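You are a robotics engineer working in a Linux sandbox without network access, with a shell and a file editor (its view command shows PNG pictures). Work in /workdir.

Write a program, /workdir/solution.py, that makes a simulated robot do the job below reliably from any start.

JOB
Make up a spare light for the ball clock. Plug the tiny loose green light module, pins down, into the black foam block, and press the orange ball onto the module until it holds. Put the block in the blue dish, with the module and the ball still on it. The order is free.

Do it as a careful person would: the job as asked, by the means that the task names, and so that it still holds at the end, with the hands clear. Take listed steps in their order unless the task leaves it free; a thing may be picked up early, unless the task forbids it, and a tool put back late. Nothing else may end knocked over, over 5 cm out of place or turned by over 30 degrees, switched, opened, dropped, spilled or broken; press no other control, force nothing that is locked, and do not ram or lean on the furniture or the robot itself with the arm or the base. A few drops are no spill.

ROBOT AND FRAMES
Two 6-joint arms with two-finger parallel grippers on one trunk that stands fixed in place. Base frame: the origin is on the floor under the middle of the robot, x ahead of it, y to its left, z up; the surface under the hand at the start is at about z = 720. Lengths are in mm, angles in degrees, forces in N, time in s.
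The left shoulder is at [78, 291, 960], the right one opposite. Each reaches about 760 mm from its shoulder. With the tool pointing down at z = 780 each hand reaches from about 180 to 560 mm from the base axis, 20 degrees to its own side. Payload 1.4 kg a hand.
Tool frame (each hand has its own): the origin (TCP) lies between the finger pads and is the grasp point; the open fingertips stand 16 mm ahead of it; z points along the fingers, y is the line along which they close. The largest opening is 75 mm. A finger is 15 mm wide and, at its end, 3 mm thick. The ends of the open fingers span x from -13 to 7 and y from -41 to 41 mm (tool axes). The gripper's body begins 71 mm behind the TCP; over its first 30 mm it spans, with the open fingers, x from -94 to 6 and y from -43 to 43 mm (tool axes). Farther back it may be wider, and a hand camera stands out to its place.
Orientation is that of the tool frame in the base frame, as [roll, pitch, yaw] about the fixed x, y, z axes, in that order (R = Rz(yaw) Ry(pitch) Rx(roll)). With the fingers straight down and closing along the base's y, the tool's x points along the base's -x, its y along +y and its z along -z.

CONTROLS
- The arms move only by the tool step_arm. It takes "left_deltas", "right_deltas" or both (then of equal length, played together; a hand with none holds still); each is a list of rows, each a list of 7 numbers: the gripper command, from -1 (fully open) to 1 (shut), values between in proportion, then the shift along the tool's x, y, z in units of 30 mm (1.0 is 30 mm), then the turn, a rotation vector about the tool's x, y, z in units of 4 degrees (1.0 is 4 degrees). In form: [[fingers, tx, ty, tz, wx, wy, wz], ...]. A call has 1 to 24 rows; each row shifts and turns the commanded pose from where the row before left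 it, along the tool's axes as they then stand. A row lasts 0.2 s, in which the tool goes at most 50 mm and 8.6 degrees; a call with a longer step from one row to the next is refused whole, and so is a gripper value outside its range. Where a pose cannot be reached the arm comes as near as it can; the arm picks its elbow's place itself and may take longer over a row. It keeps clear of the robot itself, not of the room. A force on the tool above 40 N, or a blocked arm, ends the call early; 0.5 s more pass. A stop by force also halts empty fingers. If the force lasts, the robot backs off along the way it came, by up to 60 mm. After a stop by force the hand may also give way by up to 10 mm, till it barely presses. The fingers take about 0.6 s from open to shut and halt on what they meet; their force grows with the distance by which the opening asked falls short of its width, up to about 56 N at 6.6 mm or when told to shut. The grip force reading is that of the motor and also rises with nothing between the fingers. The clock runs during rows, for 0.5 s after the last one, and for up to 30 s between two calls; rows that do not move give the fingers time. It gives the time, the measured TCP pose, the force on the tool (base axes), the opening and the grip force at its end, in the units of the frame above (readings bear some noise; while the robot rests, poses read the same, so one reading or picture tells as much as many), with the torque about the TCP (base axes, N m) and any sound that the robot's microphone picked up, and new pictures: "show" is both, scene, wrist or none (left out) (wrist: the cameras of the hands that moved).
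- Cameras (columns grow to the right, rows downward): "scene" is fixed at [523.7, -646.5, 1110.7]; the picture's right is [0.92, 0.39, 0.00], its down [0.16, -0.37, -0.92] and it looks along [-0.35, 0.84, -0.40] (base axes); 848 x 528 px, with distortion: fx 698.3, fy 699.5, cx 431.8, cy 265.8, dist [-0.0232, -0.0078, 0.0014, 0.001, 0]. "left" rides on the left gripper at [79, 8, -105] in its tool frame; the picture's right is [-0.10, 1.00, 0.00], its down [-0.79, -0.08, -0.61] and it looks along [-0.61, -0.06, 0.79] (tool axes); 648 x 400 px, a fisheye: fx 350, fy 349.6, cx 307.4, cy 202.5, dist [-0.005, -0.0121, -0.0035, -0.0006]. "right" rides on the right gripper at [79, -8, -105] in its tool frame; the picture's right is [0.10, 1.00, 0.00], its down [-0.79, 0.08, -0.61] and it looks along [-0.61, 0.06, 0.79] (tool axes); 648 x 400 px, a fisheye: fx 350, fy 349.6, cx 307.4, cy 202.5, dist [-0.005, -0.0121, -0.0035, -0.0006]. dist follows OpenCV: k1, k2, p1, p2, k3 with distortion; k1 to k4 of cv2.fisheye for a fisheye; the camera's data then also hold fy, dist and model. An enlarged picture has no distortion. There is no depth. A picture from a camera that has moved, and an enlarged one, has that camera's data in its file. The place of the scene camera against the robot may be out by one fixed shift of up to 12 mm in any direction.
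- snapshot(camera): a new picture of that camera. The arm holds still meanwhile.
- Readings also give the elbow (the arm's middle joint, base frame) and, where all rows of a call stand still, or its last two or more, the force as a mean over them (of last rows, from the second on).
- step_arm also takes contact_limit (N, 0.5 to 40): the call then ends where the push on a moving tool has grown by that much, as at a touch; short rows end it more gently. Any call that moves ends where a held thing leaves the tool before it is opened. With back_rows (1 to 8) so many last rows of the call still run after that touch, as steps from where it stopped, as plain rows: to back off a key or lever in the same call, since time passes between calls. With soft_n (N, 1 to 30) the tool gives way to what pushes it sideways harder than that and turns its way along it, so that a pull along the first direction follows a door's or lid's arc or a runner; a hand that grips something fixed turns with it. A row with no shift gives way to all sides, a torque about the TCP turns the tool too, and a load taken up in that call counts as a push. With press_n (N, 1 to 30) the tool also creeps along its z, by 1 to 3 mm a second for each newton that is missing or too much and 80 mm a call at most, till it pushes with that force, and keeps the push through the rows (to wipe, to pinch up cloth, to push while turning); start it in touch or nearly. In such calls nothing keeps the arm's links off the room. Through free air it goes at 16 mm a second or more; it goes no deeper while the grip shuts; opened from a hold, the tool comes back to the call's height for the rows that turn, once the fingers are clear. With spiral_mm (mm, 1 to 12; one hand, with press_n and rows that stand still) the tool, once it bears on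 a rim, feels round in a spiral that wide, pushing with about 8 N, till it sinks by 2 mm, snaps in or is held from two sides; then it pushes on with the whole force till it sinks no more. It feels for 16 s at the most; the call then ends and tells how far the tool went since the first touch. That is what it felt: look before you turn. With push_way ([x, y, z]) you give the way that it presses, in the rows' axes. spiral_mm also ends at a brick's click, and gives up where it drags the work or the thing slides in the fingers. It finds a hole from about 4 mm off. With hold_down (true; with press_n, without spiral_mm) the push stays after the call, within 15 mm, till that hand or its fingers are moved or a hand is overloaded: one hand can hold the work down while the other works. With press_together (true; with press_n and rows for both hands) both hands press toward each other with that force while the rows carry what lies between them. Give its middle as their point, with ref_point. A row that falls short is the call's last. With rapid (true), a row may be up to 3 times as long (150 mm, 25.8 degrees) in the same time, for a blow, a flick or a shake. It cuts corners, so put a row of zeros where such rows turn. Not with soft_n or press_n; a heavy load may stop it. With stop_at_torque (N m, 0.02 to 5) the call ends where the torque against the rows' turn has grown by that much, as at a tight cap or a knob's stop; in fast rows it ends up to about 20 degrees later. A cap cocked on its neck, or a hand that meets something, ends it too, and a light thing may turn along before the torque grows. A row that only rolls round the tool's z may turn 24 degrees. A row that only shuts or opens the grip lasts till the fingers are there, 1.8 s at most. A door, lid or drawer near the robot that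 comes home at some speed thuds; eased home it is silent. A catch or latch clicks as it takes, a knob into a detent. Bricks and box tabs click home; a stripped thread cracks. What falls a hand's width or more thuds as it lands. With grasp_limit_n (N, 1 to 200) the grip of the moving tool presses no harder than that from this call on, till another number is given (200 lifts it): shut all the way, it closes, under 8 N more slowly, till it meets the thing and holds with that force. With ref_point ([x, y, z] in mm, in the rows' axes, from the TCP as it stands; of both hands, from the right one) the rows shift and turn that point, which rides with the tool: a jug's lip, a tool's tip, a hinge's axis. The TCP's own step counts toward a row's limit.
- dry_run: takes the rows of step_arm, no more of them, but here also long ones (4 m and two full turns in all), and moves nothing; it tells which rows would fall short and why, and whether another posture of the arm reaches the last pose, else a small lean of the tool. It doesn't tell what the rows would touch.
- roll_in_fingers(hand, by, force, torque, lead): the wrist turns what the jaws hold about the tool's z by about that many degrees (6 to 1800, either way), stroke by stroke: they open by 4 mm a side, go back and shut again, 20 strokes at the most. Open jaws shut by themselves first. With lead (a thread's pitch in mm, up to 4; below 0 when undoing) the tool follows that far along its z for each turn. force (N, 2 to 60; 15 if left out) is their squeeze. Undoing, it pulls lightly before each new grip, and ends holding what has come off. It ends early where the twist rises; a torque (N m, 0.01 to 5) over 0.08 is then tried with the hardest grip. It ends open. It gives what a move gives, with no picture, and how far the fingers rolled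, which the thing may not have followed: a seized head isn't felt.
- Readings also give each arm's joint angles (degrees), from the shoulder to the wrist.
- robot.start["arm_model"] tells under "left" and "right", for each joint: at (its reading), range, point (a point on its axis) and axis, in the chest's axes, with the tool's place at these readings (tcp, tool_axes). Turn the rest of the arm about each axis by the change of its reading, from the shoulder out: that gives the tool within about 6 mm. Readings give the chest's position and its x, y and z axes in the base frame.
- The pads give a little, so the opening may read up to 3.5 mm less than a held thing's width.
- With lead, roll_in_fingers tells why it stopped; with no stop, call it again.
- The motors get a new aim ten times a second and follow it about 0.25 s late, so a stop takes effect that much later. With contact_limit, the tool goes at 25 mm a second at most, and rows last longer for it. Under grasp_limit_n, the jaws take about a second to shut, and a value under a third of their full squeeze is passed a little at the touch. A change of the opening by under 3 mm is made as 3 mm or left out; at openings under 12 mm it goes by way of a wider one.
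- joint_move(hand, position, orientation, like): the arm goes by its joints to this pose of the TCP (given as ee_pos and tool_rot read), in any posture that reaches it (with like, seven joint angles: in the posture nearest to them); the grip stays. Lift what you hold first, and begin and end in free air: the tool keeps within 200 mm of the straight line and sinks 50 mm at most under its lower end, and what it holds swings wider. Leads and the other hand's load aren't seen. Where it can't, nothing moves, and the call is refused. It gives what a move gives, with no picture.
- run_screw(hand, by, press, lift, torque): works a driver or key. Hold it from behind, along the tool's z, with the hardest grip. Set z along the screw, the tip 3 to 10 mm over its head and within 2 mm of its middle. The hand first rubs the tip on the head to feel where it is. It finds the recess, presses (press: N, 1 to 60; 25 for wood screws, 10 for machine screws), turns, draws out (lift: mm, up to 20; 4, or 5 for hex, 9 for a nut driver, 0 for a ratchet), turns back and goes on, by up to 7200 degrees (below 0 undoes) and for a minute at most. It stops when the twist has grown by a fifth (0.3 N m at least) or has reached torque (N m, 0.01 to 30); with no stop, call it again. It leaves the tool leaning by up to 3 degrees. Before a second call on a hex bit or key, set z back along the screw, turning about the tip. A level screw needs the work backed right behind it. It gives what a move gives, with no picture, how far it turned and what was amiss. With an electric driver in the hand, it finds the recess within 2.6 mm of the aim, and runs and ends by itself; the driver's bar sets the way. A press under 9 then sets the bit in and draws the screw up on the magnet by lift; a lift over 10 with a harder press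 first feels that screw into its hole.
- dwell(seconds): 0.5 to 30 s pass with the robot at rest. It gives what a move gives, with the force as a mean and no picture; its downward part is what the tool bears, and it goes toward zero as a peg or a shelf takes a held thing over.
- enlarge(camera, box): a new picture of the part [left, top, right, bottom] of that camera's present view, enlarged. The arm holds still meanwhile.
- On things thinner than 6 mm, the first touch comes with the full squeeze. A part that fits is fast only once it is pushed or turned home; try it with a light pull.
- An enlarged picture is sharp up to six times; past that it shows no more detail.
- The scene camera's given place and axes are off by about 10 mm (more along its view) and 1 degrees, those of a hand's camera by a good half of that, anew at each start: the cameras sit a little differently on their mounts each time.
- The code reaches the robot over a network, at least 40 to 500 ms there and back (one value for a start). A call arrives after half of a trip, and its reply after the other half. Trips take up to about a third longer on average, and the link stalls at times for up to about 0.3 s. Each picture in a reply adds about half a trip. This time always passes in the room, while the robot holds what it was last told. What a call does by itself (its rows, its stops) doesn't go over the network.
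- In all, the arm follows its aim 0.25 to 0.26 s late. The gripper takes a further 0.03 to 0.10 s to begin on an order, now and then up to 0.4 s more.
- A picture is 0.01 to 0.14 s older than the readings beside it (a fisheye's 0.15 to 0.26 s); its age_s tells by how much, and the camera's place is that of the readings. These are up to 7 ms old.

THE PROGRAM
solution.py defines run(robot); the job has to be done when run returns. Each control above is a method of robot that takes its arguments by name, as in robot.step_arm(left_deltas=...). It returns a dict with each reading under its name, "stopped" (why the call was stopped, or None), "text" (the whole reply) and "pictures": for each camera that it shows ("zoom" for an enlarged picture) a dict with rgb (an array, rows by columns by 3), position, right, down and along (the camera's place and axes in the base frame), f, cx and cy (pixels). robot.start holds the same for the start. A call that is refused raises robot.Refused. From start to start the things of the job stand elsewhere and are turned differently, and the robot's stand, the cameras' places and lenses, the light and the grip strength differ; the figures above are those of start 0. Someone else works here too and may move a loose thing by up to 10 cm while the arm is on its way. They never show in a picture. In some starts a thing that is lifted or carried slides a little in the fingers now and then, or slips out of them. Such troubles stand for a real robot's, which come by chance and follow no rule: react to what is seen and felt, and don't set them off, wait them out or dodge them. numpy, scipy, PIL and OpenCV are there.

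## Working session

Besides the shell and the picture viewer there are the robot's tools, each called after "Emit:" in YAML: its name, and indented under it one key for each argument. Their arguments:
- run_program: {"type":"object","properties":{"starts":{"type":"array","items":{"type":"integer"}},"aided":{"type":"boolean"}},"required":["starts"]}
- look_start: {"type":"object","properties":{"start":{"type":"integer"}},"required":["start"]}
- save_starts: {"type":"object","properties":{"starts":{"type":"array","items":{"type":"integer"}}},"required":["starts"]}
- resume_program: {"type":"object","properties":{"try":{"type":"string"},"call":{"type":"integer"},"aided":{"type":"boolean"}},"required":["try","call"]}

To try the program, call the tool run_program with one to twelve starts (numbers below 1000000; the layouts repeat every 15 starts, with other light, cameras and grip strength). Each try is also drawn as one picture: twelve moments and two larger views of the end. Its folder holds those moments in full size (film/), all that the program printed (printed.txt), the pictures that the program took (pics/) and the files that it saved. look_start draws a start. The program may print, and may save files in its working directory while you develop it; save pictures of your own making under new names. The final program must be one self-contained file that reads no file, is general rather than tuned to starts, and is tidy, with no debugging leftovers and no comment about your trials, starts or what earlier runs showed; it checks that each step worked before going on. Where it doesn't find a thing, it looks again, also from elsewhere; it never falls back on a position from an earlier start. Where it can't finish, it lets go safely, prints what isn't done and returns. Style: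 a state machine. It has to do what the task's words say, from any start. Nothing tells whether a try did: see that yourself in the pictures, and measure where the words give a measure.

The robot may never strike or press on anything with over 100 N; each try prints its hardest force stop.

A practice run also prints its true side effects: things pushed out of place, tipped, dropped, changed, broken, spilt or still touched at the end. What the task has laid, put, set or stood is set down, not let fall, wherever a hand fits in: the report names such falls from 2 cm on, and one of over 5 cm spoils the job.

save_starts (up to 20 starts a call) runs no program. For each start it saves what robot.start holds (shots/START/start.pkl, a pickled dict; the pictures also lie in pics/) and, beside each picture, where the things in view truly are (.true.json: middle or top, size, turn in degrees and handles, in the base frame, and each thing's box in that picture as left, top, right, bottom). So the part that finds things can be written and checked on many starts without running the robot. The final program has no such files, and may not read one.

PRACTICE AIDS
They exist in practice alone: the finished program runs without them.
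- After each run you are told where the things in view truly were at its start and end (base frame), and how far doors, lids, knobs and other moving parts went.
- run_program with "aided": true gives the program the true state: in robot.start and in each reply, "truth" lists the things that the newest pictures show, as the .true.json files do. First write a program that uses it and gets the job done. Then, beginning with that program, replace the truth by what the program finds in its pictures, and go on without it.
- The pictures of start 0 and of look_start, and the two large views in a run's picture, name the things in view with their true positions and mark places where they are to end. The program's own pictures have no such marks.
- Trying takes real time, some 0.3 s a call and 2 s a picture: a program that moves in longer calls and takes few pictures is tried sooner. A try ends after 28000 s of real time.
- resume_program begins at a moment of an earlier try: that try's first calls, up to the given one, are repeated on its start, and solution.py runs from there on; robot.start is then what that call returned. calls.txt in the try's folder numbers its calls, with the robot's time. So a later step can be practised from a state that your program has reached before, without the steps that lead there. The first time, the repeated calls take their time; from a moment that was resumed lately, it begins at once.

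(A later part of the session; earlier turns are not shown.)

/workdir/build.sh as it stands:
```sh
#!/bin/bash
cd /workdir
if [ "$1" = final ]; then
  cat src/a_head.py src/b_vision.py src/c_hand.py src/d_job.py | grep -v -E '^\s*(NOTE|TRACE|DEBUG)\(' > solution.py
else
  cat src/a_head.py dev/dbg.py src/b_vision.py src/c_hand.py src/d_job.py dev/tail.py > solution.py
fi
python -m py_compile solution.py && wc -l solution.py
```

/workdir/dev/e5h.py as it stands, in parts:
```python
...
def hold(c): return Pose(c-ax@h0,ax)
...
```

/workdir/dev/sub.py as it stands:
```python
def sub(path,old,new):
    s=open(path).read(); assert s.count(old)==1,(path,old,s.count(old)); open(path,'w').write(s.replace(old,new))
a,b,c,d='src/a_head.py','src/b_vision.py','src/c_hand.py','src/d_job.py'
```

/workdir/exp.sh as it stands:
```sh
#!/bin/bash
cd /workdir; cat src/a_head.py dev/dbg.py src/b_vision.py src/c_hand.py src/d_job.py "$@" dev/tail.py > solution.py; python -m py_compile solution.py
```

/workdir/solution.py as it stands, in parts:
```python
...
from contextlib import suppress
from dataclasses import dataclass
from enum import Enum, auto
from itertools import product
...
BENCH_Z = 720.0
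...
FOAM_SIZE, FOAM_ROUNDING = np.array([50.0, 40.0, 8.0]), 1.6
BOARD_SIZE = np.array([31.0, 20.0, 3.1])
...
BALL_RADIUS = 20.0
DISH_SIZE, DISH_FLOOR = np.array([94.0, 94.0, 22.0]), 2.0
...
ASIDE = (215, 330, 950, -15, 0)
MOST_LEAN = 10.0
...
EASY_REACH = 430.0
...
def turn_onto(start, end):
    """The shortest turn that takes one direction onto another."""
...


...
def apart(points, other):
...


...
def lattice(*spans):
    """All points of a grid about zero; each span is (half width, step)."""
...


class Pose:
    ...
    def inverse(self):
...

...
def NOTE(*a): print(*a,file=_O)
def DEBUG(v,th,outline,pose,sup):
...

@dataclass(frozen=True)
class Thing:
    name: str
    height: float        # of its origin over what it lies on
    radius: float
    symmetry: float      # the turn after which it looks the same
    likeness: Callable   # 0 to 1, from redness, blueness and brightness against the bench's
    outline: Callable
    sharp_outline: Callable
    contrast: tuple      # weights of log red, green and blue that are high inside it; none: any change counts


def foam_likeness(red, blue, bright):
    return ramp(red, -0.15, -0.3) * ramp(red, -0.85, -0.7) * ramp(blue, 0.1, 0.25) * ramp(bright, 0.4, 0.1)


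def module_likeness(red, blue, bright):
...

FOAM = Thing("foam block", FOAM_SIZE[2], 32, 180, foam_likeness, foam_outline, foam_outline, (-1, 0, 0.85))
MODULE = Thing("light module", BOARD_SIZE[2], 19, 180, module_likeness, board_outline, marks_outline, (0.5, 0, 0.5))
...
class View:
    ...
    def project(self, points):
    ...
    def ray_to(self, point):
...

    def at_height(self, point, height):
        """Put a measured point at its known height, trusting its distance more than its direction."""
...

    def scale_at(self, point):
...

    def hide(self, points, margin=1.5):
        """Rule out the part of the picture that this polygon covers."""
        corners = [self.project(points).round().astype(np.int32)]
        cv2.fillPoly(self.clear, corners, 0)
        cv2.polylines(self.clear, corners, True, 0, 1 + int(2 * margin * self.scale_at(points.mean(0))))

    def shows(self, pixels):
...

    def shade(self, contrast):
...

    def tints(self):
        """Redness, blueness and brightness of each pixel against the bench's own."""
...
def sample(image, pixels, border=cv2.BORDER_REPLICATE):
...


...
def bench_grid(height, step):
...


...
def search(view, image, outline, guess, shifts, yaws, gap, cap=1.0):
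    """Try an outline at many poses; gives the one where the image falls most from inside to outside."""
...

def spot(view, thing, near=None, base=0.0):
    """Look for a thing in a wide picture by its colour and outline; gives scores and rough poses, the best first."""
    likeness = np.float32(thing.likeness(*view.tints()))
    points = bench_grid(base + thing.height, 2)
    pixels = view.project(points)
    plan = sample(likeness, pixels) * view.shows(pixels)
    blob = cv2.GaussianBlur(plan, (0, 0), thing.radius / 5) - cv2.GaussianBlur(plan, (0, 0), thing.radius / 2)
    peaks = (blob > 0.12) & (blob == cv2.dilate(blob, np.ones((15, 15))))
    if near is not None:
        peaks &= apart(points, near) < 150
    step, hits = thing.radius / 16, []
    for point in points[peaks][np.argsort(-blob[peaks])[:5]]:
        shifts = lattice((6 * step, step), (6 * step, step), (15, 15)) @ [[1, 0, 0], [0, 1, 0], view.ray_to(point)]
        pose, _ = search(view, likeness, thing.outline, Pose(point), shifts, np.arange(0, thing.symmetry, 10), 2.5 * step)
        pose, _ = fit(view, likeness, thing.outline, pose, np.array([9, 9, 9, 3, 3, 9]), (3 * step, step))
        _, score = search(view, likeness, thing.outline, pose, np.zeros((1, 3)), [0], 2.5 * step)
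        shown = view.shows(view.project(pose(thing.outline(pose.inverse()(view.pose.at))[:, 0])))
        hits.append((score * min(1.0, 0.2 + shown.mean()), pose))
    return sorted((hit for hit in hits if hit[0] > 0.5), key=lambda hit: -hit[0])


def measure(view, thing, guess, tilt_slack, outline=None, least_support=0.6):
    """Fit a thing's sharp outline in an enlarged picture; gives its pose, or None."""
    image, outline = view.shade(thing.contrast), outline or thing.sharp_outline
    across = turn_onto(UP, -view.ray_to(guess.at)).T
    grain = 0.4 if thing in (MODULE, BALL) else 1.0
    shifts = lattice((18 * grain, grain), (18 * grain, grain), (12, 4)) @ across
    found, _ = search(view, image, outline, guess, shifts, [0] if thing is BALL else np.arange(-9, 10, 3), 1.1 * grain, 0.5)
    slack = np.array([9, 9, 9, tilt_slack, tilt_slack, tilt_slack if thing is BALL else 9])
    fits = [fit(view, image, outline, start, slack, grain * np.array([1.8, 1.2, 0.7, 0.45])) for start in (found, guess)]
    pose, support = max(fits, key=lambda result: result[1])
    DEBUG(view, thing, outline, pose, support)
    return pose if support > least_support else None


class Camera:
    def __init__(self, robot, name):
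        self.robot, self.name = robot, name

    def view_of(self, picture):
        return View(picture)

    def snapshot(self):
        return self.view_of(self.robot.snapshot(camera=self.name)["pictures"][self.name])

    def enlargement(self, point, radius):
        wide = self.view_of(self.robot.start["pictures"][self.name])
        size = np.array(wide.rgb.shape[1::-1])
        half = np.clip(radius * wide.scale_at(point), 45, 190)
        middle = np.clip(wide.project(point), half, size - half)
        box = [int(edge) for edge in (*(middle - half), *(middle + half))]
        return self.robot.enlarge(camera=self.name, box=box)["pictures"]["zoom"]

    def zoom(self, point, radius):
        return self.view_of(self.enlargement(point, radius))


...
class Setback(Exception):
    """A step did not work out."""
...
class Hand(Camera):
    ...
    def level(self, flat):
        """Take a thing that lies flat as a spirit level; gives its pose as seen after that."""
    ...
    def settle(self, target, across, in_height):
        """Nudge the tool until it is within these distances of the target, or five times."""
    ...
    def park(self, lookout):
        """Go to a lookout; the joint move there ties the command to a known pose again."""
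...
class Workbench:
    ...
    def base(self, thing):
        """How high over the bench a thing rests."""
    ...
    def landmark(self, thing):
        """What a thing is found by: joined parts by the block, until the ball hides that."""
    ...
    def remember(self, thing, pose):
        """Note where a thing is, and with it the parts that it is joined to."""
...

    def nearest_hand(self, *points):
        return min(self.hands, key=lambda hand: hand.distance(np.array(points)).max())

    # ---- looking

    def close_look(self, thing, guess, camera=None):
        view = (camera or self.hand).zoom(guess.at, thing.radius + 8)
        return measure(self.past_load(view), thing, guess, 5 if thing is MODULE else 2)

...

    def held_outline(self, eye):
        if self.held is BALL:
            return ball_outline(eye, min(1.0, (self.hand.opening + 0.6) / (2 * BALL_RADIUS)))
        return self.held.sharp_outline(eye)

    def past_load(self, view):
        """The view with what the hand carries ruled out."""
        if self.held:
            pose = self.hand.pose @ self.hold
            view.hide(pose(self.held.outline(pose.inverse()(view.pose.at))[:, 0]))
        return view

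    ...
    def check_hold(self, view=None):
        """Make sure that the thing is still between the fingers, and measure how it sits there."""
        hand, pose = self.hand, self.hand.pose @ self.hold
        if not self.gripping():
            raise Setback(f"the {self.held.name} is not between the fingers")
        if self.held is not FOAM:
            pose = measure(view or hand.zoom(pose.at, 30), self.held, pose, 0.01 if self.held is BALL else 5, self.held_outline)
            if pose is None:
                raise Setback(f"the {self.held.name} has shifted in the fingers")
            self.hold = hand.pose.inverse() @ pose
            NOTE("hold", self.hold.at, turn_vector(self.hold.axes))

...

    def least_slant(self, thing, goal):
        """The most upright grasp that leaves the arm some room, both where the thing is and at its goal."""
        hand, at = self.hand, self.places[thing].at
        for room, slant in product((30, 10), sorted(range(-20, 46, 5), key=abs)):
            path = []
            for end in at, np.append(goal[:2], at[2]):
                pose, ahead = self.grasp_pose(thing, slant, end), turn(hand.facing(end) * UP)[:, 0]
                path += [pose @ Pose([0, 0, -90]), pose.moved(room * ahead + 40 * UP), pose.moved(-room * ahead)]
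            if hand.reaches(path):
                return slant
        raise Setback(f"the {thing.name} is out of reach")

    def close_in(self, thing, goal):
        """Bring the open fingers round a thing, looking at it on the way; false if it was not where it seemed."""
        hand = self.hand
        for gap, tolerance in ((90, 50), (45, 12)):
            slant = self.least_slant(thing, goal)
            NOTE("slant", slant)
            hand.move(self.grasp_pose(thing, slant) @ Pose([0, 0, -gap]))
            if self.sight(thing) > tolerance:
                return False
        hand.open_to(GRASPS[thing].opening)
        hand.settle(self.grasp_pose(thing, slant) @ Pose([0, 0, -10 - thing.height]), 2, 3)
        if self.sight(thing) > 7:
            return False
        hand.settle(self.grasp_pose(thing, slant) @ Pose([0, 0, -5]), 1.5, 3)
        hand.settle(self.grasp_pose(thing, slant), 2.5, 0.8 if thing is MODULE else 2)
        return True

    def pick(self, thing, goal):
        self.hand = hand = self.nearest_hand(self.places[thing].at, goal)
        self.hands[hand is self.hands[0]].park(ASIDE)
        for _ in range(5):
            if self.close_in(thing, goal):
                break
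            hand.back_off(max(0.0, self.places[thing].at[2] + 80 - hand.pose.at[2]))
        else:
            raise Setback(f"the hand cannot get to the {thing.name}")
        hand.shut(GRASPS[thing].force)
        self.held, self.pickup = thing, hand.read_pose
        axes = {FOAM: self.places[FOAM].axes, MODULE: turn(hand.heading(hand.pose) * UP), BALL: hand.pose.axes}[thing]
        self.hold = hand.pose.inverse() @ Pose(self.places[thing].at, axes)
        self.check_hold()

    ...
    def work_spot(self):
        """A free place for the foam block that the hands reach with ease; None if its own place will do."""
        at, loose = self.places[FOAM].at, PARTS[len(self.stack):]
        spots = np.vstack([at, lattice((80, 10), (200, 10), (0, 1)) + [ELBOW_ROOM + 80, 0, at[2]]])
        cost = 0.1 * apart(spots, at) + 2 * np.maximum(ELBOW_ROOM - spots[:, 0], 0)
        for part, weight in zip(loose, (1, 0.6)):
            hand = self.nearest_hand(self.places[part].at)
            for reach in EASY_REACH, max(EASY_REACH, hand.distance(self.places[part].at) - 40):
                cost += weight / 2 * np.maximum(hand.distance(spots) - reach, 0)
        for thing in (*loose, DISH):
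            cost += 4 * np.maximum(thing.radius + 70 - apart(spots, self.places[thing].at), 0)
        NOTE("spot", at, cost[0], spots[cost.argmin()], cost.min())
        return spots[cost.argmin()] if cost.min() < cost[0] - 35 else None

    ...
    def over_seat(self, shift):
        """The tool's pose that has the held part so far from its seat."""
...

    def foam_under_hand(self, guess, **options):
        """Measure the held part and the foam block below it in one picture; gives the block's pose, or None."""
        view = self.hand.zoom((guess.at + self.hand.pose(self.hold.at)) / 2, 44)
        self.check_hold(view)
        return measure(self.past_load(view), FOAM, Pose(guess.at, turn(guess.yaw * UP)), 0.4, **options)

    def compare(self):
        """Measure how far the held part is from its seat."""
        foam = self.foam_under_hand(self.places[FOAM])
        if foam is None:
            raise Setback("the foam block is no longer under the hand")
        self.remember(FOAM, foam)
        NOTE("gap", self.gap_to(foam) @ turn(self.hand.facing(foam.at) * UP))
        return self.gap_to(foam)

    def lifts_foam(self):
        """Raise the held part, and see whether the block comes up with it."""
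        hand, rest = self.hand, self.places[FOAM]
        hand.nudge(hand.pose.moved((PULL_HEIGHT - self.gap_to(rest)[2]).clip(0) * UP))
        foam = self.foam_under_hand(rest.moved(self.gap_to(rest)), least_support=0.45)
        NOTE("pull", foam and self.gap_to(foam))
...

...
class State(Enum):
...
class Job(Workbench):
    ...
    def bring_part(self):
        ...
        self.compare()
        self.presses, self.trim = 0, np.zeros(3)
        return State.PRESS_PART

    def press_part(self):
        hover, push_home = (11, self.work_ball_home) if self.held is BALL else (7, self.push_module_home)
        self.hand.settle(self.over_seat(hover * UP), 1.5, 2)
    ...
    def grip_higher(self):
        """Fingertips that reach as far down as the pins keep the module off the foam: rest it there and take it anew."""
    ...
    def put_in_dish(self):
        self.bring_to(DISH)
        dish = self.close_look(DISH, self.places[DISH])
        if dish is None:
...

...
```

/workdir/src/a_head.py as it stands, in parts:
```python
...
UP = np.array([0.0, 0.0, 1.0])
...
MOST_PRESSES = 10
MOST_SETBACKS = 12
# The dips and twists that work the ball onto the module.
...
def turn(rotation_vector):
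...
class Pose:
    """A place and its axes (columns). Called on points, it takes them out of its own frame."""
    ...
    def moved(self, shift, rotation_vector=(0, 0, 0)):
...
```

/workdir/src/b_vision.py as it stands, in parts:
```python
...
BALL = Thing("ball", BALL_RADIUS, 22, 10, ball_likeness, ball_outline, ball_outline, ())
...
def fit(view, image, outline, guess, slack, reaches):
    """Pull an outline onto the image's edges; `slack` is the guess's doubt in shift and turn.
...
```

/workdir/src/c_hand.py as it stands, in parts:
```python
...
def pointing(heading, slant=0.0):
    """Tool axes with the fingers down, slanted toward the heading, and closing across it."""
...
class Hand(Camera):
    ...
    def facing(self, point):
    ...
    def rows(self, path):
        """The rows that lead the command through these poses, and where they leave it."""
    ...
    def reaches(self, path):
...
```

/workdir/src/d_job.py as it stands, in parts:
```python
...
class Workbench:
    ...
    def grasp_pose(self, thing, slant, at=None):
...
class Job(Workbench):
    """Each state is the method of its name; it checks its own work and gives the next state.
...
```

```bash
cd /workdir && awk '/STATE BRING_PART/{c++} c==2' runs/043_start104/trace.txt | cut -c1-130 | head -60; grep -m1 -B6 "^hold" runs/043_start100/trace.txt | cut -c1-130; grep "^hold" runs/043_start100/trace.txt | head -3
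```

```text
STATE BRING_PART
 r t149.0 n9 at[574.1  16.2 775.4] lead[ 3.2  2.5 12.4] Fz-2.5 w35.7 g4.6   
      TRUE ping pong ba [577.0, 13.0, 764.0] -90.0 1 [744.0, 784.0]
 r t153.1 n17 at[362.8 -10.4 774.8] lead[2.  2.4 4.9] Fz-2.6 w35.7 g4.6   
      TRUE ping pong ba [370.0, -18.0, 765.0] -78.0 1 [745.0, 786.0]
   fit39 ball sup 1.00 at [365.7  -7.3 772.9] yaw -135.4 tilt 145.8
hold [-2.4  0.1  3.9] [-0. -0.  0.]
   fit40 foam block sup 0.86 at [323.   72.1 724.2] yaw 134.1 tilt 4.4
   fit41 light module sup 0.29 at [316.9  72.  725.3] yaw 134.8 tilt 1.5
 r t156.3 n5 at[380.8  44.2 783.3] lead[-1.1  1.6 -3.7] Fz3.2 w35.7 g4.6   
      TRUE ping pong ba [389.0, 37.0, 774.0] -75.0 1 [754.0, 794.0]
   fit42 ball sup 0.98 at [383.7  47.5 781.4] yaw -132.5 tilt 144.3
hold [-2.5  0.1  4.1] [-0. -0.  0.]
   fit43 foam block sup 0.64 at [320.3  64.  717.6] yaw 134.6 tilt 4.2
   fit44 light module sup 0.23 at [320.8  55.4 724.4] yaw 133.4 tilt 6.9
 r t159.5 n6 at[316.5  56.5 775.5] lead[1.3 3.8 4.2] Fz-1.0 w35.7 g4.4   
      TRUE ping pong ba [326.0, 48.0, 765.0] -68.0 1 [745.0, 785.0]
 r t160.7 n3 at[319.5  62.1 770.9] lead[-1.7 -1.8 -6.3] Fz1.4 w35.7 g4.1   
      TRUE ping pong ba [329.0, 54.0, 761.0] -68.0 1 [741.0, 781.0]
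 r t162.1 n4 at[317.7  60.8 757.9] lead[-3.5 -2.4 -7.1] Fz2.8 w35.7 g4.3   
      TRUE ping pong ba [328.0, 52.0, 748.0] -68.0 1 [728.0, 768.0]
 r t163.8 n5 at[317.6  61.3 757.6] lead[-3.4 -2.9 -6.8] Fz2.3 w32.3 g24.1 {'grasp_limit_n': 25}  
      TRUE black foam b [316.0, 26.0, 724.0] 43.0 0 [720.0, 728.0]
      TRUE light module [316.0, 26.0, 732.0] 43.0 0 [728.0, 736.0]
   fit45 ball sup 0.98 at [319.8  64.5 755.8] yaw -125.2 tilt 144.7
hold [-2.2  0.1  3.7] [-0. -0.  0.]
   fit46 foam block sup 0.61 at [329.2  67.  721.2] yaw 135.2 tilt 0.2
gap [-7.6  6.1 11.6]
STATE PRESS_PART
 r t165.7 n4 at[326.6  62.4 756.4] lead[ 1.  -0.8 -3.9] Fz0.9 w32.3 g24.9   
      TRUE black foam b [317.0, 26.0, 724.0] 43.0 0 [720.0, 728.0]
      TRUE light module [317.0, 26.0, 732.0] 43.0 0 [728.0, 736.0]
      TRUE ping pong ba [334.0, 55.0, 746.0] -68.0 1 [726.0, 767.0]
   fit47 ball sup 0.98 at [328.9  65.7 754.6] yaw -125.8 tilt 144.8
hold [-2.3  0.1  3.8] [-0. -0.  0.]
   fit48 foam block sup 0.69 at [330.7  62.9 721.6] yaw 134.7 tilt 0.2
gap [1.2 3.1 9.9]
 r t167.7 n4 at[329.7  62.2 749.2] lead[ -3.9  -9.1 -11.5] Fz3.7 w32.3 g24.8   
      TRUE black foam b [312.0, 21.0, 724.0] 43.0 0 [720.0, 728.0]
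      TRUE light module [312.0, 21.0, 732.0] 43.0 0 [728.0, 736.0]
      TRUE ping pong ba [338.0, 55.0, 740.0] -69.0 0 [720.0, 760.0]
   fit49 ball sup 0.89 at [331.9  65.3 747.6] yaw -126.2 tilt 143.9
hold [-2.1  0.1  3.5] [-0. -0.  0.]
   fit50 foam block sup 0.70 at [324.1  55.2 723. ] yaw 134.7 tilt 0.2
gap [12.7 -0.3  1.4]
STATE PULL_PART
 r t170.5 n8 at[329.2  61.5 765.3] lead[2.5 3.4 6.5] Fz-1.7 w32.3 g24.7   
      TRUE black foam b [311.0, 19.0, 724.0] 43.0 0 [720.0, 728.0]
      TRUE light module [311.0, 19.0, 732.0] 43.0 0 [728.0, 736.0]
      TRUE ping pong ba [337.0, 54.0, 754.0] -69.0 0 [734.0, 774.0]
   fit51 ball sup 1.00 at [331.6  65.  763.6] yaw -126.1 tilt 143.9
hold [-2.4  0.1  3.8] [-0. -0.  0.]
   fit52 foam block sup 0.62 at [323.8  55.9 721.1] yaw 135.1 tilt 0.2
pull [ 7.8  9.  19.4]
STATE PRESS_PART
 r t172.6 n4 at[320.1  52.2 758.8] lead[1.4 1.4 4.5] Fz-1.4 w32.3 g23.8   
      TRUE ping pong ba [329.0, 43.0, 748.0] -69.0 1 [728.0, 769.0]
 r t173.8 n3 at[321.4  50.7 758.1] lead[ 1.4 -0.2 -1.9] Fz1.1 w32.3 g24.7   
   fit53 ball sup 1.00 at [323.8  54.1 756.4] yaw -126.1 tilt 144.9
hold [-2.4  0.1  3.8] [-0. -0.  0.]
 l t107.8 n3 at[389.6 139.9 736.7] lead[-3.   1.7 -3.4] Fz-0.2 w29.8 g0.0   
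 l t109.4 n2 at[388.6 138.9 736.7] lead[-2.9  0.7 -3.2] Fz2.5 w29.8 g0.5   
 l t111.1 n2 at[389.4 139.7 736.5] lead[-5.2  2.9 -7. ] Fz4.2 w29.8 g0.1   
 l t114.1 n5 at[389.2 139.6 736.4] lead[-5.   3.  -6.9] Fz3.5 w19.5 g9.5 {'grasp_limit_n': 15}  
      TRUE light module [389.0, 147.0, 724.0] -15.0 0 [720.0, 728.0]
   fit15 light module sup 1.00 at [388.2 139.8 722.9] yaw -16.6 tilt 0.0
hold [ 1.1 -0.1 13.5] [   0.  -179.7    0.1]
hold [ 1.1 -0.1 13.5] [   0.  -179.7    0.1]
hold [ 1.2 -0.  15.3] [   0.1 -179.9    0.1]
hold [ 1.3 -0.  15.2] [  -0.  -179.7    0.1]
```

```bash
cd /workdir && awk '/STATE BRING_PART/{c++} c==2||c==3' runs/043_start100/trace.txt | grep -v -E "^hold|ball sup" | cut -c1-130 | head -44
```

```text
STATE BRING_PART
 l t474.4 n10 at[573.6   3.2 778.3] lead[ 3.3 -3.1 14.4] Fz-2.8 w34.2 g8.5   
      TRUE ping pong ba [578.0, 10.0, 768.0] -90.0 1 [748.0, 788.0]
 l t479.4 n18 at[365.7 -78.1 777.6] lead[ 0.1 -2.   7.2] Fz-2.0 w34.2 g8.5   
      TRUE ping pong ba [373.0, -68.0, 767.0] -111.0 1 [747.0, 787.0]
   fit84 foam block sup 0.75 at [ 307.5 -139.5  716.5] yaw 174.8 tilt 2.2
   fit85 light module sup 0.23 at [ 308.  -145.8  715.7] yaw 172.0 tilt 2.1
 l t486.0 n7 at[ 306.2 -135.   787.5] lead[-1.2 -0.1 -2.7] Fz0.7 w39.0 g8.3   
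      TRUE ping pong ba [315.0, -124.0, 776.0] -121.0 0 [756.0, 796.0]
 l t487.8 n3 at[ 307.3 -137.6  770.2] lead[-2.3  2.5 -8.4] Fz2.5 w39.0 g8.4   
      TRUE ping pong ba [317.0, -126.0, 759.0] -121.0 0 [739.0, 779.0]
 l t490.1 n4 at[ 306.9 -138.6  761. ] lead[ -4.9   5.9 -13.7] Fz5.0 w39.0 g8.9   
      TRUE black foam b [311.0, -108.0, 724.0] -93.0 0 [719.0, 728.0]
      TRUE light module [311.0, -108.0, 732.0] -93.0 1 [728.0, 736.0]
      TRUE ping pong ba [317.0, -127.0, 750.0] -121.0 0 [730.0, 770.0]
 l t491.8 n2 at[ 307.8 -139.   761.3] lead[ -4.7   8.3 -16.2] Fz4.2 w39.0 g8.8   
      TRUE black foam b [311.0, -109.0, 724.0] -93.0 0 [719.0, 728.0]
      TRUE light module [311.0, -109.0, 732.0] -93.0 1 [728.0, 736.0]
      TRUE ping pong ba [317.0, -128.0, 750.0] -121.0 1 [730.0, 770.0]
 l t493.4 n2 at[ 307.6 -140.9  761.1] lead[ -7.4  10.2 -18.2] Fz4.3 w39.0 g9.0   
      TRUE black foam b [311.0, -110.0, 724.0] -93.0 0 [719.0, 728.0]
      TRUE light module [311.0, -110.0, 732.0] -93.0 1 [728.0, 736.0]
      TRUE ping pong ba [318.0, -129.0, 750.0] -121.0 2 [730.0, 771.0]
 l t495.1 n2 at[ 310.7 -141.6  760.4] lead[ -8.4  14.3 -19.7] Fz3.3 w39.0 g9.2   
      TRUE black foam b [312.0, -110.0, 724.0] -93.0 0 [719.0, 728.0]
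      TRUE light module [312.0, -110.0, 732.0] -93.0 1 [728.0, 736.0]
      TRUE ping pong ba [319.0, -132.0, 750.0] -121.0 7 [727.0, 773.0]
 l t496.7 n2 at[ 309.5 -143.9  760.5] lead[-11.4  17.2 -21.7] Fz5.3 w39.0 g9.0   
      TRUE black foam b [312.0, -111.0, 724.0] -93.0 0 [719.0, 728.0]
      TRUE light module [312.0, -111.0, 732.0] -93.0 1 [728.0, 736.0]
      TRUE ping pong ba [320.0, -133.0, 750.0] -121.0 10 [725.0, 774.0]
 l t498.9 n5 at[ 309.8 -144.4  760.3] lead[-11.7  17.7 -21.5] Fz3.6 w38.7 g21.3 {'grasp_limit_n': 25}  
      TRUE ping pong ba [321.0, -134.0, 749.0] -121.0 11 [725.0, 774.0]
   fit87 foam block sup 0.60 at [ 313.3 -157.6  726.8] yaw 175.4 tilt 0.4
STATE RECOVER
 l t503.1 n10 at[ 310.1 -144.6  760.3] lead[-12.   17.9 -21.5] Fz4.4 w38.7 g20.9   
 l t505.8 n7 at[ 312.4 -144.8  761.7] lead[-2.3  0.2 -1.4] Fz0.2 w38.7 g21.1   
      TRUE black foam b [313.0, -111.0, 724.0] -93.0 0 [720.0, 728.0]
      TRUE light module [313.0, -111.0, 732.0] -93.0 0 [728.0, 736.0]
      TRUE ping pong ba [321.0, -134.0, 750.0] -121.0 12 [724.0, 775.0]
   fit89 foam block sup 0.58 at [ 315.7 -157.7  728.9] yaw 175.5 tilt 0.2
pull [-1.   9.  10.2]
STATE BRING_PART
 l t509.6 n6 at[ 312.2 -143.2  774.5] lead[ 1.8 -4.3 10.5] Fz-2.8 w38.7 g21.2   
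```

```bash
cd /workdir && cat > dev/sups.py <<'E'
import re,glob,sys,collections,numpy as np
S=collections.defaultdict(list)
for d in sorted(sum([glob.glob('/workdir/runs/'+p) for p in sys.argv[1:]],[])):
    L=[l for l in open(d+'/trace.txt') if 'TRUE' not in l]+['']
    for i,l in enumerate(L):
        if l.startswith('STATE'): st=l.split()[1]
        m=re.match(r'\s+fit(\d+) (.+) sup (\S+)',l)
        if m:
            k=L[i+1][:4].strip(); k=k if k in('gap','pull','hold','foun') else 'survey' if st=='SURVEY' else 'sight'
            S[m[2],k].append((float(m[3]),d.split('/')[-1].replace('_start',':')+'#'+m[1]))
for k,v in sorted(S.items()):
    v.sort(); print(k,len(v),np.percentile([x[0] for x in v],[2,5,10,25,50]).round(2),*[f'{a} {b};' for a,b in v[:5]])
E
python dev/sups.py '037_*' '038_*' '041_start10[0235689]' '041_start11*'; echo; python dev/sups.py '043_start10[17]' '043_start11'
```

```text
('ball', 'hold') 235 [0.81 0.84 0.86 0.93 0.98] 0.68 038:23#26; 0.76 038:18#24; 0.8 038:13#26; 0.8 038:20#36; 0.8 038:6#32;
('ball', 'sight') 175 [0.98 0.99 0.99 1.   1.  ] 0.58 038:14#30; 0.97 038:18#34; 0.97 041:103#49; 0.97 041:103#55; 0.99 037:1#18;
('dish', 'sight') 75 [0.7  0.78 0.83 0.88 0.93] 0.2 038:14#40; 0.7 037:3#51; 0.71 038:11#69; 0.75 038:23#41; 0.79 038:14#38;
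('foam block', 'gap') 205 [0.82 0.85 0.87 0.92 1.  ] 0.72 038:20#27; 0.79 041:110#30; 0.8 038:20#33; 0.81 038:20#25; 0.82 037:1#25;
('foam block', 'pull') 67 [0.54 0.6  0.64 0.77 0.94] 0.51 038:20#39; 0.52 038:21#33; 0.59 038:5#41; 0.59 041:106#39; 0.61 038:14#32;
('foam block', 'sight') 108 [0.94 0.96 0.98 1.   1.  ] 0.27 038:13#2; 0.89 038:22#3; 0.94 037:10#16; 0.94 038:13#5; 0.94 038:14#9;
('light module', 'hold') 189 [0.77 0.82 0.89 0.94 0.98] 0.7 038:20#10; 0.7 038:20#16; 0.74 038:20#14; 0.75 038:16#16; 0.77 038:20#12;
('light module', 'sight') 127 [0.46 0.88 0.95 0.99 1.  ] 0.0 038:5#5; 0.0 041:110#6; 0.12 041:110#5; 0.78 038:22#30; 0.85 041:106#23;

('ball', 'foun') 13 [0.77 0.78 0.81 0.93 0.97] 0.76 043:11#20; 0.79 043:11#3; 0.88 043:101#17; 0.93 043:107#27; 0.94 043:107#10;
('ball', 'hold') 29 [0.86 0.86 0.88 0.94 1.  ] 0.85 043:11#25; 0.86 043:101#47; 0.86 043:101#48; 0.88 043:11#29; 0.92 043:101#51;
('ball', 'sight') 24 [1. 1. 1. 1. 1.] 1.0 043:101#44; 1.0 043:101#45; 1.0 043:101#46; 1.0 043:101#63; 1.0 043:101#64;
('dish', 'foun') 13 [0.76 0.77 0.79 0.8  0.84] 0.75 043:101#26; 0.79 043:101#4; 0.79 043:101#43; 0.8 043:101#62; 0.84 043:101#18;
('dish', 'sight') 11 [0.89 0.9  0.91 0.93 0.95] 0.88 043:11#46; 0.91 043:107#53; 0.93 043:101#77; 0.93 043:101#78; 0.95 043:101#68;
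('foam block', 'foun') 9 [0.97 0.97 0.98 0.98 1.  ] 0.97 043:107#1; 0.98 043:107#8; 0.98 043:11#19; 1.0 043:101#1; 1.0 043:101#15;
('foam block', 'gap') 21 [0.95 0.97 0.97 1.   1.  ] 0.94 043:107#43; 0.97 043:107#39; 0.97 043:107#41; 0.98 043:107#37; 1.0 043:101#34;
('foam block', 'pull') 6 [0.79 0.82 0.86 0.97 1.  ] 0.77 043:107#45; 0.96 043:107#25; 1.0 043:101#40; 1.0 043:101#60; 1.0 043:11#18;
('foam block', 'sight') 13 [0.9  0.91 0.94 1.   1.  ] 0.89 043:11#27; 0.92 043:101#49; 1.0 043:101#14; 1.0 043:101#19; 1.0 043:101#20;
('light module', 'foun') 7 [0.86 0.87 0.89 0.94 0.96] 0.85 043:101#24; 0.91 043:11#2; 0.96 043:101#16; 0.96 043:101#2; 0.98 043:101#8;
('light module', 'hold') 20 [0.82 0.83 0.89 0.95 0.98] 0.82 043:107#22; 0.83 043:107#24; 0.9 043:107#20; 0.91 043:107#18; 0.94 043:101#39;
('light module', 'sight') 18 [0.15 0.37 0.83 1.   1.  ] 0.0 043:101#7; 0.43 043:101#6; 1.0 043:101#10; 1.0 043:101#11; 1.0 043:101#27;
('light module', 'survey') 1 [0.45 0.45 0.45 0.45 0.45] 0.45 043:101#23;
```

```bash
cd /workdir && grep -B12 "fit62 ball" runs/043_start100/trace.txt | cut -c1-160; grep -E "^spot" runs/043_start100/trace.txt | uniq; T=$(grep -B2 "fit62 ball" runs/043_start100/trace.txt | grep -o " t[0-9.]*" | tail -1 | tr -d ' t'); grep " $T s" runs/043_start100/calls.txt
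```

```text
found foam block right [304.7 -85.9 728. ]
locate ball [('l', array([589.9, -11.5]), 0.94), ('s', array([496.8, -18. ]), 0.49)]
   fit60 ball sup 0.85 at [576.7  -1.7 743.3] yaw 0.3 tilt 0.1
found ball left [575.   -0.7 740. ]
locate dish [('l', array([355.3,  23.7]), 0.99), ('r', array([338.2,  22.8]), 0.98), ('s', array([295.3,   3.2]), 0.95), ('s', array([112.9,  17.2]), 0.51)]
   fit61 dish sup 0.96 at [360.8  17.4 741.6] yaw -23.6 tilt 1.2
found dish left [361.1  17.  742. ]
STATE PICK_PART
 l t291.9 n6 at[217.2 329.1 951.4] lead[-2.2  0.9 -1.4] Fz1.2 w57.6 g0.0   
 l t292.9 n0 at[217.2 329.2 951.3] lead[-2.2  0.8 -1.3] Fz0.9 w57.6 g0.0   
slant 30
 r t306.3 n15 at[531.1 -27.5 822.2] lead[ 0.6  2.5 -2.3] Fz0.7 w38.1 g0.1   
   fit62 ball sup 1.00 at [576.5   7.7 731.9] yaw -2.6 tilt 2.2
spot [517.8 113.  728. ] 139.4625805672909 [310. 180. 728.] 55.32179324926353
spot [305.9 192.4 728. ] 68.34698821818387 [ 310. -110.  728.] 30.238478615658494
spot [305.7 -88.  728. ] 69.47245801869548 [ 310. -110.  728.] 2.245246608823869
spot [ 308.1 -103.5  728. ] 25.684234602063498 [ 310. -100.  728.] 21.293671772151487
spot [ 327.  -127.3  728. ] 36.981081279978326 [440. 120. 728.] 27.192153473197706
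```

```bash
cd /workdir && grep -E " 30[5-9]\.[0-9] s" runs/043_start100/calls.txt | head -4; cat > dev/e11.py <<'E'
def run(robot):
    J=Job(robot); h=J.hand=J.hands[1]
    J.places[BALL]=Pose([576.5,7.7,731.9]); at=J.places[BALL].at
    for slant in (25,30,35,40,45):
        path=[]
        for end in at, np.array([304.7,-85.9,at[2]]):
            pose, ahead = J.grasp_pose(BALL, slant, end), turn(h.facing(end) * UP)[:, 0]
            path += [pose @ Pose([0, 0, -90]), pose.moved(10 * ahead + 40 * UP), pose.moved(-10 * ahead)]
        print(slant, robot.dry_run(**h.rows(path)[0])[:330])
    for b in (20,45):
      for slant in range(-20,51,10):
        ok=[r for r in range(180,720,20) if h.reaches([Pose(h.shoulder*[1,1,0]+turn(b*UP)[:,0]*r+z*UP,pointing(b,slant)) for z in (790,745)])]
        print(b,slant,ok[:1],ok[-1:],len(ok))
E
./exp.sh dev/e11.py
```

```text
299 306.3 s step_arm
300 306.6 s snapshot
301 307.2 s enlarge
302 308.0 s dry_run
```

Emit:
resume_program:
  try: "043_start100"
  call: 8

```text
start 100: the program crashed; ended at 10 s after 3 calls; force stops 0; side effects: none; picture: runs/044_start100/film.png
truly, at the start (base frame, mm): black foam block middle [523.0, 127.0, 724.0], turned -55.0 degrees; light module from the foam block middle [389.0, 146.0, 724.0], turned -15.0 degrees; blue dish middle [362.0, 25.0, 731.0], turned 68.0 degrees; ping pong ball middle [580.0, 10.0, 740.0], turned -90.0 degrees; tester contact slider middle [597.0, 328.0, 745.0], slid to -0.0 (shut 0.0, open 12.0); cell tester middle [615.0, 360.0, 733.0], turned -90.0 degrees; alkaline cell middle [568.0, 490.0, 729.0], turned -90.0 degrees
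truly, at the end (base frame, mm): black foam block middle [523.0, 127.0, 724.0], turned -55.0 degrees; light module from the foam block middle [389.0, 146.0, 724.0], turned -15.0 degrees; blue dish middle [362.0, 25.0, 731.0], turned 68.0 degrees; tester contact slider middle [597.0, 328.0, 745.0], slid to -0.0 (shut 0.0, open 12.0); ping pong ball middle [580.0, 10.0, 740.0], turned -90.0 degrees; green carrier board middle [645.0, -305.0, 757.0], turned -86.0 degrees; cell tester middle [615.0, 360.0, 733.0], turned -90.0 degrees
truly, parts that move: tester contact slider slides from 0 (shut) to 12 (open) mm: -0 at the start, -0 to -0 on the way, -0 at the end
Traceback (most recent call last):
  File "solution.py", line 1147, in run
    try: _run(robot)
         ~~~~^^^^^^^
  File "solution.py", line 1137, in run
    print(slant, robot.dry_run(**h.rows(path)[0])[:330])
                 ~~~~~~~~~~~~~~~~~~~~~~~~~~~~~~~~^^^^^^
KeyError: slice(None, 330, None)
```

```bash
cd /workdir && sed -i 's/\[0\])\[:330\]/[0])["text"][:330]/' dev/e11.py && ./exp.sh dev/e11.py
```

```text
(no output)
```

Emit:
resume_program:
  try: "043_start100"
  call: 8

```text
start 100: the program ran to its end; ended at 169 s after 439 calls; force stops 0; side effects: none; picture: runs/045_start100/film.png
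truly, at the start (base frame, mm): black foam block middle [523.0, 127.0, 724.0], turned -55.0 degrees; light module from the foam block middle [389.0, 146.0, 724.0], turned -15.0 degrees; blue dish middle [362.0, 25.0, 731.0], turned 68.0 degrees; ping pong ball middle [580.0, 10.0, 740.0], turned -90.0 degrees; tester contact slider middle [597.0, 328.0, 745.0], slid to -0.0 (shut 0.0, open 12.0); cell tester middle [615.0, 360.0, 733.0], turned -90.0 degrees; alkaline cell middle [568.0, 490.0, 729.0], turned -90.0 degrees
truly, at the end (base frame, mm): black foam block middle [523.0, 127.0, 724.0], turned -55.0 degrees; light module from the foam block middle [389.0, 146.0, 724.0], turned -15.0 degrees; blue dish middle [362.0, 25.0, 731.0], turned 68.0 degrees; tester contact slider middle [597.0, 328.0, 745.0], slid to -0.0 (shut 0.0, open 12.0); ping pong ball middle [580.0, 10.0, 740.0], turned -90.0 degrees; green carrier board middle [645.0, -305.0, 757.0], turned -86.0 degrees; cell tester middle [615.0, 360.0, 733.0], turned -90.0 degrees
truly, parts that move: tester contact slider slides from 0 (shut) to 12 (open) mm: -0 at the start, -0 to -0 on the way, -0 at the end
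25 right hand would fall short: row 2 (row 2: the arm is stretched; short by 15.0 mm and 0.0 degrees; another posture of the arm reaches the last pose)
30 every row is in reach
35 right hand would fall short: row 4 (row 4: the arm would meet the robot's body; short by 21.0 mm and 1.0 degrees; another posture of the arm reaches the last pose)
40 right hand would fall short: row 4 (row 4: the arm would meet the robot's body; short by 29.0 mm and 1.0 degrees; another posture of the arm reaches the last pose)
45 right hand would fall short: row 4, 5 (row 4: the arm would meet the robot's body; short by 37.0 mm and 1.0 degrees; another posture of the arm reaches the last pose)
20 -20 [180] [400] 12
20 -10 [180] [440] 14
20 0 [220] [480] 14
20 10 [240] [520] 15
20 20 [260] [560] 16
20 30 [260] [600] 18
20 40 [280] [640] 19
20 50 [280] [680] 21
45 -20 [180] [400] 12
45 -10 [200] [440] 13
45 0 [260] [480] 12
45 10 [280] [520] 13
45 20 [300] [560] 14
45 30 [300] [600] 16
45 40 [320] [640] 17
45 50 [320] [680] 19
```

```bash
cd /workdir && python - <<'E'
exec(open('dev/sub.py').read())
s=open(b).read()
i=s.index('def spot('); j=s.index('class Camera')
s=s[:i]+'''def spot(view, thing, near=None, base=0.0):
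    """Look for a thing in a wide picture by its colour and outline.

    Gives a score and the likely poses for each patch that may be the thing, the best first."""
    likeness = np.float32(thing.likeness(*view.tints()))
    points = bench_grid(base + thing.height, 2)
    pixels = view.project(points)
    plan = sample(likeness, pixels) * view.shows(pixels)
    blob = cv2.GaussianBlur(plan, (0, 0), thing.radius / 5) - cv2.GaussianBlur(plan, (0, 0), thing.radius / 2)
    peaks = (blob > 0.12) & (blob == cv2.dilate(blob, np.ones((15, 15))))
    if near is not None:
        peaks &= apart(points, near) < 150
    step, slack, hits = thing.radius / 16, np.array([9, 9, 9, thing.tilt_slack / 2, thing.tilt_slack / 2, 9]), []
    for point in points[peaks][np.argsort(-blob[peaks])[:5]]:
        shifts = lattice((6 * step, step), (6 * step, step), (12, 12)) @ [[1, 0, 0], [0, 1, 0], view.ray_to(point)]
        poses = [search(view, likeness, thing.outline, Pose(point), shifts, np.arange(0, thing.symmetry, 10), 2.5 * step)[0]]
        if thing is FOAM:
            poses.append(search(view, likeness, thing.outline, Pose(point), shifts, [poses[0].yaw + 90], 2.5 * step)[0])
        poses = [fit(view, likeness, thing.outline, pose, slack, (3 * step, step))[0] for pose in poses]
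        _, score = search(view, likeness, thing.outline, poses[0], np.zeros((1, 3)), [0], 2.5 * step)
        shown = view.shows(view.project(view.contour(thing.outline, poses[0]))).mean()
        hits.append((score * min(1.0, 0.2 + shown), poses))
    return sorted((hit for hit in hits if hit[0] > 0.5), key=lambda hit: -hit[0])


def measure(view, thing, guesses):
    """Fit a thing's sharp outline in an enlarged picture; gives its pose, or None."""
    image, outline, grain = view.shade(thing.contrast), thing.sharp_outline, thing.grain
    shifts = lattice((18 * grain, grain), (18 * grain, grain), (12, 4)) @ turn_onto(UP, -view.ray_to(guesses[0].at)).T
    yaws = np.arange(-9, 10, 3) if thing.symmetry > 10 else [0]
    starts = [search(view, image, outline, guess, shifts, yaws, 1.1 * grain, 0.5)[0] for guess in guesses] + guesses
    slack = np.array([9, 9, 9, thing.tilt_slack, thing.tilt_slack, 9 if len(yaws) > 1 else thing.tilt_slack])
    fits = [fit(view, image, outline, start, slack, grain * np.array([1.8, 1.2, 0.7, 0.45])) for start in starts]
    pose, support = max(fits, key=lambda result: result[1])
    DEBUG(view, thing, outline, pose, support)
    return pose if support > thing.least_support else None


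'''+s[j:]
s=s.replace('''    def hide(self''','''    def contour(self, outline, pose):
        return pose(outline(pose.inverse()(self.pose.at))[:, 0])

    def hide(self''')
open(b,'w').write(s)
sub(a,'from dataclasses import dataclass\n','from dataclasses import dataclass, replace\n')
s=open(a).read()
i=s.index('@dataclass(frozen=True)\nclass Thing'); j=s.index('def foam_likeness')
s=s[:i]+'''@dataclass(frozen=True)
class Thing:
    name: str
    height: float                # of its origin over what it lies on
    radius: float
    symmetry: float              # the turn after which it looks the same
    likeness: Callable           # 0 to 1, from redness, blueness and brightness against the bench's
    outline: Callable
    sharp_outline: Callable
    contrast: tuple              # weights of log red, green and blue that are high inside it; none: any change counts
    grain: float                 # the size of the sharp outline's finest detail
    tilt_slack: float = 2.0
    least_support: float = 0.6   # the share of the sharp outline that has to lie on edges


'''+s[j:]
i=s.index('FOAM = Thing(')
s=s[:i]+'''FOAM = Thing("foam block", FOAM_SIZE[2], 32, 180, foam_likeness, foam_outline, foam_outline, (-1, 0, 0.85), 1.0,
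             least_support=0.75)
MODULE = Thing("light module", BOARD_SIZE[2], 19, 180, module_likeness, board_outline, marks_outline, (0.5, 0, 0.5), 0.4,
               tilt_slack=5.0)
BALL = Thing("ball", BALL_RADIUS, 22, 10, ball_likeness, ball_outline, ball_outline, (), 0.4, tilt_slack=0.01)
DISH = Thing("dish", DISH_SIZE[2], 62, 90, dish_likeness, dish_outline, dish_outline, (-1, 0, 0.7), 1.0)


'''
open(a,'w').write(s)

s=open(d).read()
i=s.index('    def close_look('); j=s.index('    def held_outline(')
s=s[:i]+'''    def shows_module(self, thing):
        return thing is MODULE or (thing is FOAM and self.stack[-1] is MODULE)

    def close_look(self, thing, guesses, camera):
        """Measure a thing in an enlarged picture; a module on the block has the last word on the block's pose."""
        view = self.past_load(camera.zoom(guesses[0].at, thing.radius + 8))
        pose, seat = measure(view, thing, guesses), Pose(MODULE.height * UP)
        if pose and thing is FOAM and self.shows_module(thing):
            module = measure(view, MODULE, [pose @ seat])
            return module and module @ seat.inverse()
        return pose

    def locate(self, things, near=None):
        """Find things roughly with any camera, making sure of each by a close look; gives those not found."""
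        views = {camera: self.past_load(camera.snapshot()) for camera in self.cameras}
        missing = []
        for thing in things:
            hits = [(score + 0.1 * np.log(view.scale_at(poses[0].at)), poses, camera) for camera, view in views.items()
                    for score, poses in spot(view, thing, near, self.base(thing))]
            NOTE("locate", thing.name, [(camera.name[0], poses[0].at[:2], round(float(score), 2)) for score, poses, camera in hits])
            for _, guesses, camera in sorted(hits, key=lambda hit: -hit[0])[:4]:
                pose = self.close_look(thing, guesses, camera)
                if pose:
                    at = views[camera].at_height(pose.at, BENCH_Z + self.base(thing) + thing.height)
                    self.remember(thing, Pose(at, turn(pose.yaw * UP)))
                    NOTE("found", thing.name, camera.name, at)
                    break
            else:
                missing.append(thing)
        return missing

    def sight(self, thing):
        """Look at a thing with the working hand's camera; gives how far it is from where it was thought to be."""
        hand, thing = self.hand, self.landmark(thing)
        guess = self.places[thing]
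        hits = spot(self.past_load(hand.snapshot()), thing, guess.at, guess.at[2] - thing.height - BENCH_Z)
        pose = (hits and self.close_look(thing, hits[0][1], hand)) or self.close_look(thing, [guess], hand)
        if pose is None:
            if self.locate([thing], guess.at):
                raise Setback(f"the {thing.name} is no longer in sight")
            return np.inf
        self.remember(thing, hand.level(pose) if self.shows_module(thing) and pose.tilt < MOST_LEAN else pose)
        return apart(pose.at, guess.at)

'''+s[j:]
i=s.index('    def least_slant('); j=s.index('    def close_in(')
s=s[:i]+'''    def least_slant(self, thing, goal):
        """The most upright grasp that leaves the arm some room, both where the thing is and at its goal."""
        hand, at = self.hand, self.places[thing].at
        for room, slant in product((30, 10), sorted(range(-20, 51, 5), key=abs)):
            path = [self.grasp_pose(thing, slant) @ Pose([0, 0, -90])]
            for end, margin in (at, room), (np.append(goal[:2], at[2]), room * (1.6 if thing is BALL else 1)):
                pose, ahead = self.grasp_pose(thing, slant, end), turn(hand.facing(end) * UP)[:, 0]
                path += [pose.moved(margin * ahead + 40 * UP), pose.moved(-margin * ahead)]
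            if hand.reaches(path):
                return slant
        raise Setback(f"the {thing.name} is out of reach")

    def choose_hand(self, thing, goal):
        ends = np.array([self.places[thing].at, goal])
        self.hand, other = sorted(self.hands, key=lambda hand: np.sum(hand.distance(ends) ** 4))
        try:
            self.least_slant(thing, goal)
        except Setback:
            self.hand, other = other, self.hand
        other.park(ASIDE)

'''+s[j:]
open(d,'w').write(s)
sub(d,'''        self.hand = hand = self.nearest_hand(self.places[thing].at, goal)
        self.hands[hand is self.hands[0]].park(ASIDE)
''','''        self.choose_hand(thing, goal)
        hand = self.hand
''')
sub(d,'''    def nearest_hand(self, *points):
        return min(self.hands, key=lambda hand: hand.distance(np.array(points)).max())

''','')
sub(d,'''            hand = self.nearest_hand(self.places[part].at)
            for reach in EASY_REACH, max(EASY_REACH, hand.distance(self.places[part].at) - 40):
                cost += weight / 2 * np.maximum(hand.distance(spots) - reach, 0)
''','''            hand = min(self.hands, key=lambda hand: hand.distance(self.places[part].at))
            fetch, distance = hand.distance(self.places[part].at), hand.distance(spots)
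            for reach in EASY_REACH, max(EASY_REACH, fetch - 40):
                cost += weight / 2 * np.abs(distance - np.clip(distance, min(fetch - 190, reach), reach))
''')
sub(d,"view.hide(pose(self.held.outline(pose.inverse()(view.pose.at))[:, 0]))","view.hide(view.contour(self.held.outline, self.hand.pose @ self.hold))")
sub(d,'''        if self.held:
            pose = self.hand.pose @ self.hold
''','''        if self.held:
''')
sub(d,"measure(view or hand.zoom(pose.at, 30), self.held, pose, 0.01 if self.held is BALL else 5, self.held_outline)","measure(view or hand.zoom(pose.at, 30), replace(self.held, sharp_outline=self.held_outline), [pose])")
sub(d,"def foam_under_hand(self, guess, **options):","def foam_under_hand(self, guess, least_support):")
sub(d,"        return measure(self.past_load(view), FOAM, Pose(guess.at, turn(guess.yaw * UP)), 0.4, **options)","""        foam = replace(FOAM, tilt_slack=0.4, least_support=least_support)
        return measure(self.past_load(view), foam, [Pose(guess.at, turn(guess.yaw * UP))])""")
sub(d,"self.foam_under_hand(self.places[FOAM])","self.foam_under_hand(self.places[FOAM], 0.65)")
sub(d,"least_support=0.45)","0.45)")
sub(d,"self.close_look(DISH, self.places[DISH])","self.close_look(DISH, [self.places[DISH]], self.hand)")
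E
./build.sh; sed -i 's/^MOST_SETBACKS = 12/MOST_SETBACKS = 4/' solution.py
python - <<'E'
exec(open('/workdir/dev/sub.py').read())
# practice only: force one regrip
sub('/workdir/solution.py','''        self.presses, self.trim = 0, np.zeros(3)
        return State.PRESS_PART''','''        self.presses, self.trim = 0, np.zeros(3)
        if self.held is MODULE and self.hold.at[2] < 13.8:
            self.places[FOAM] = self.places[FOAM].moved([4, 0, 0]); self.hand.settle(self.over_seat(6 * UP), 2, 2); self.grip_higher()
            self.places[FOAM] = self.places[FOAM].moved([-4, 0, 0])
        return State.PRESS_PART''')
E
```

```text
1142 solution.pyTraceback (most recent call last):
  File "<stdin>", line 50, in <module>
ValueError: substring not found
```

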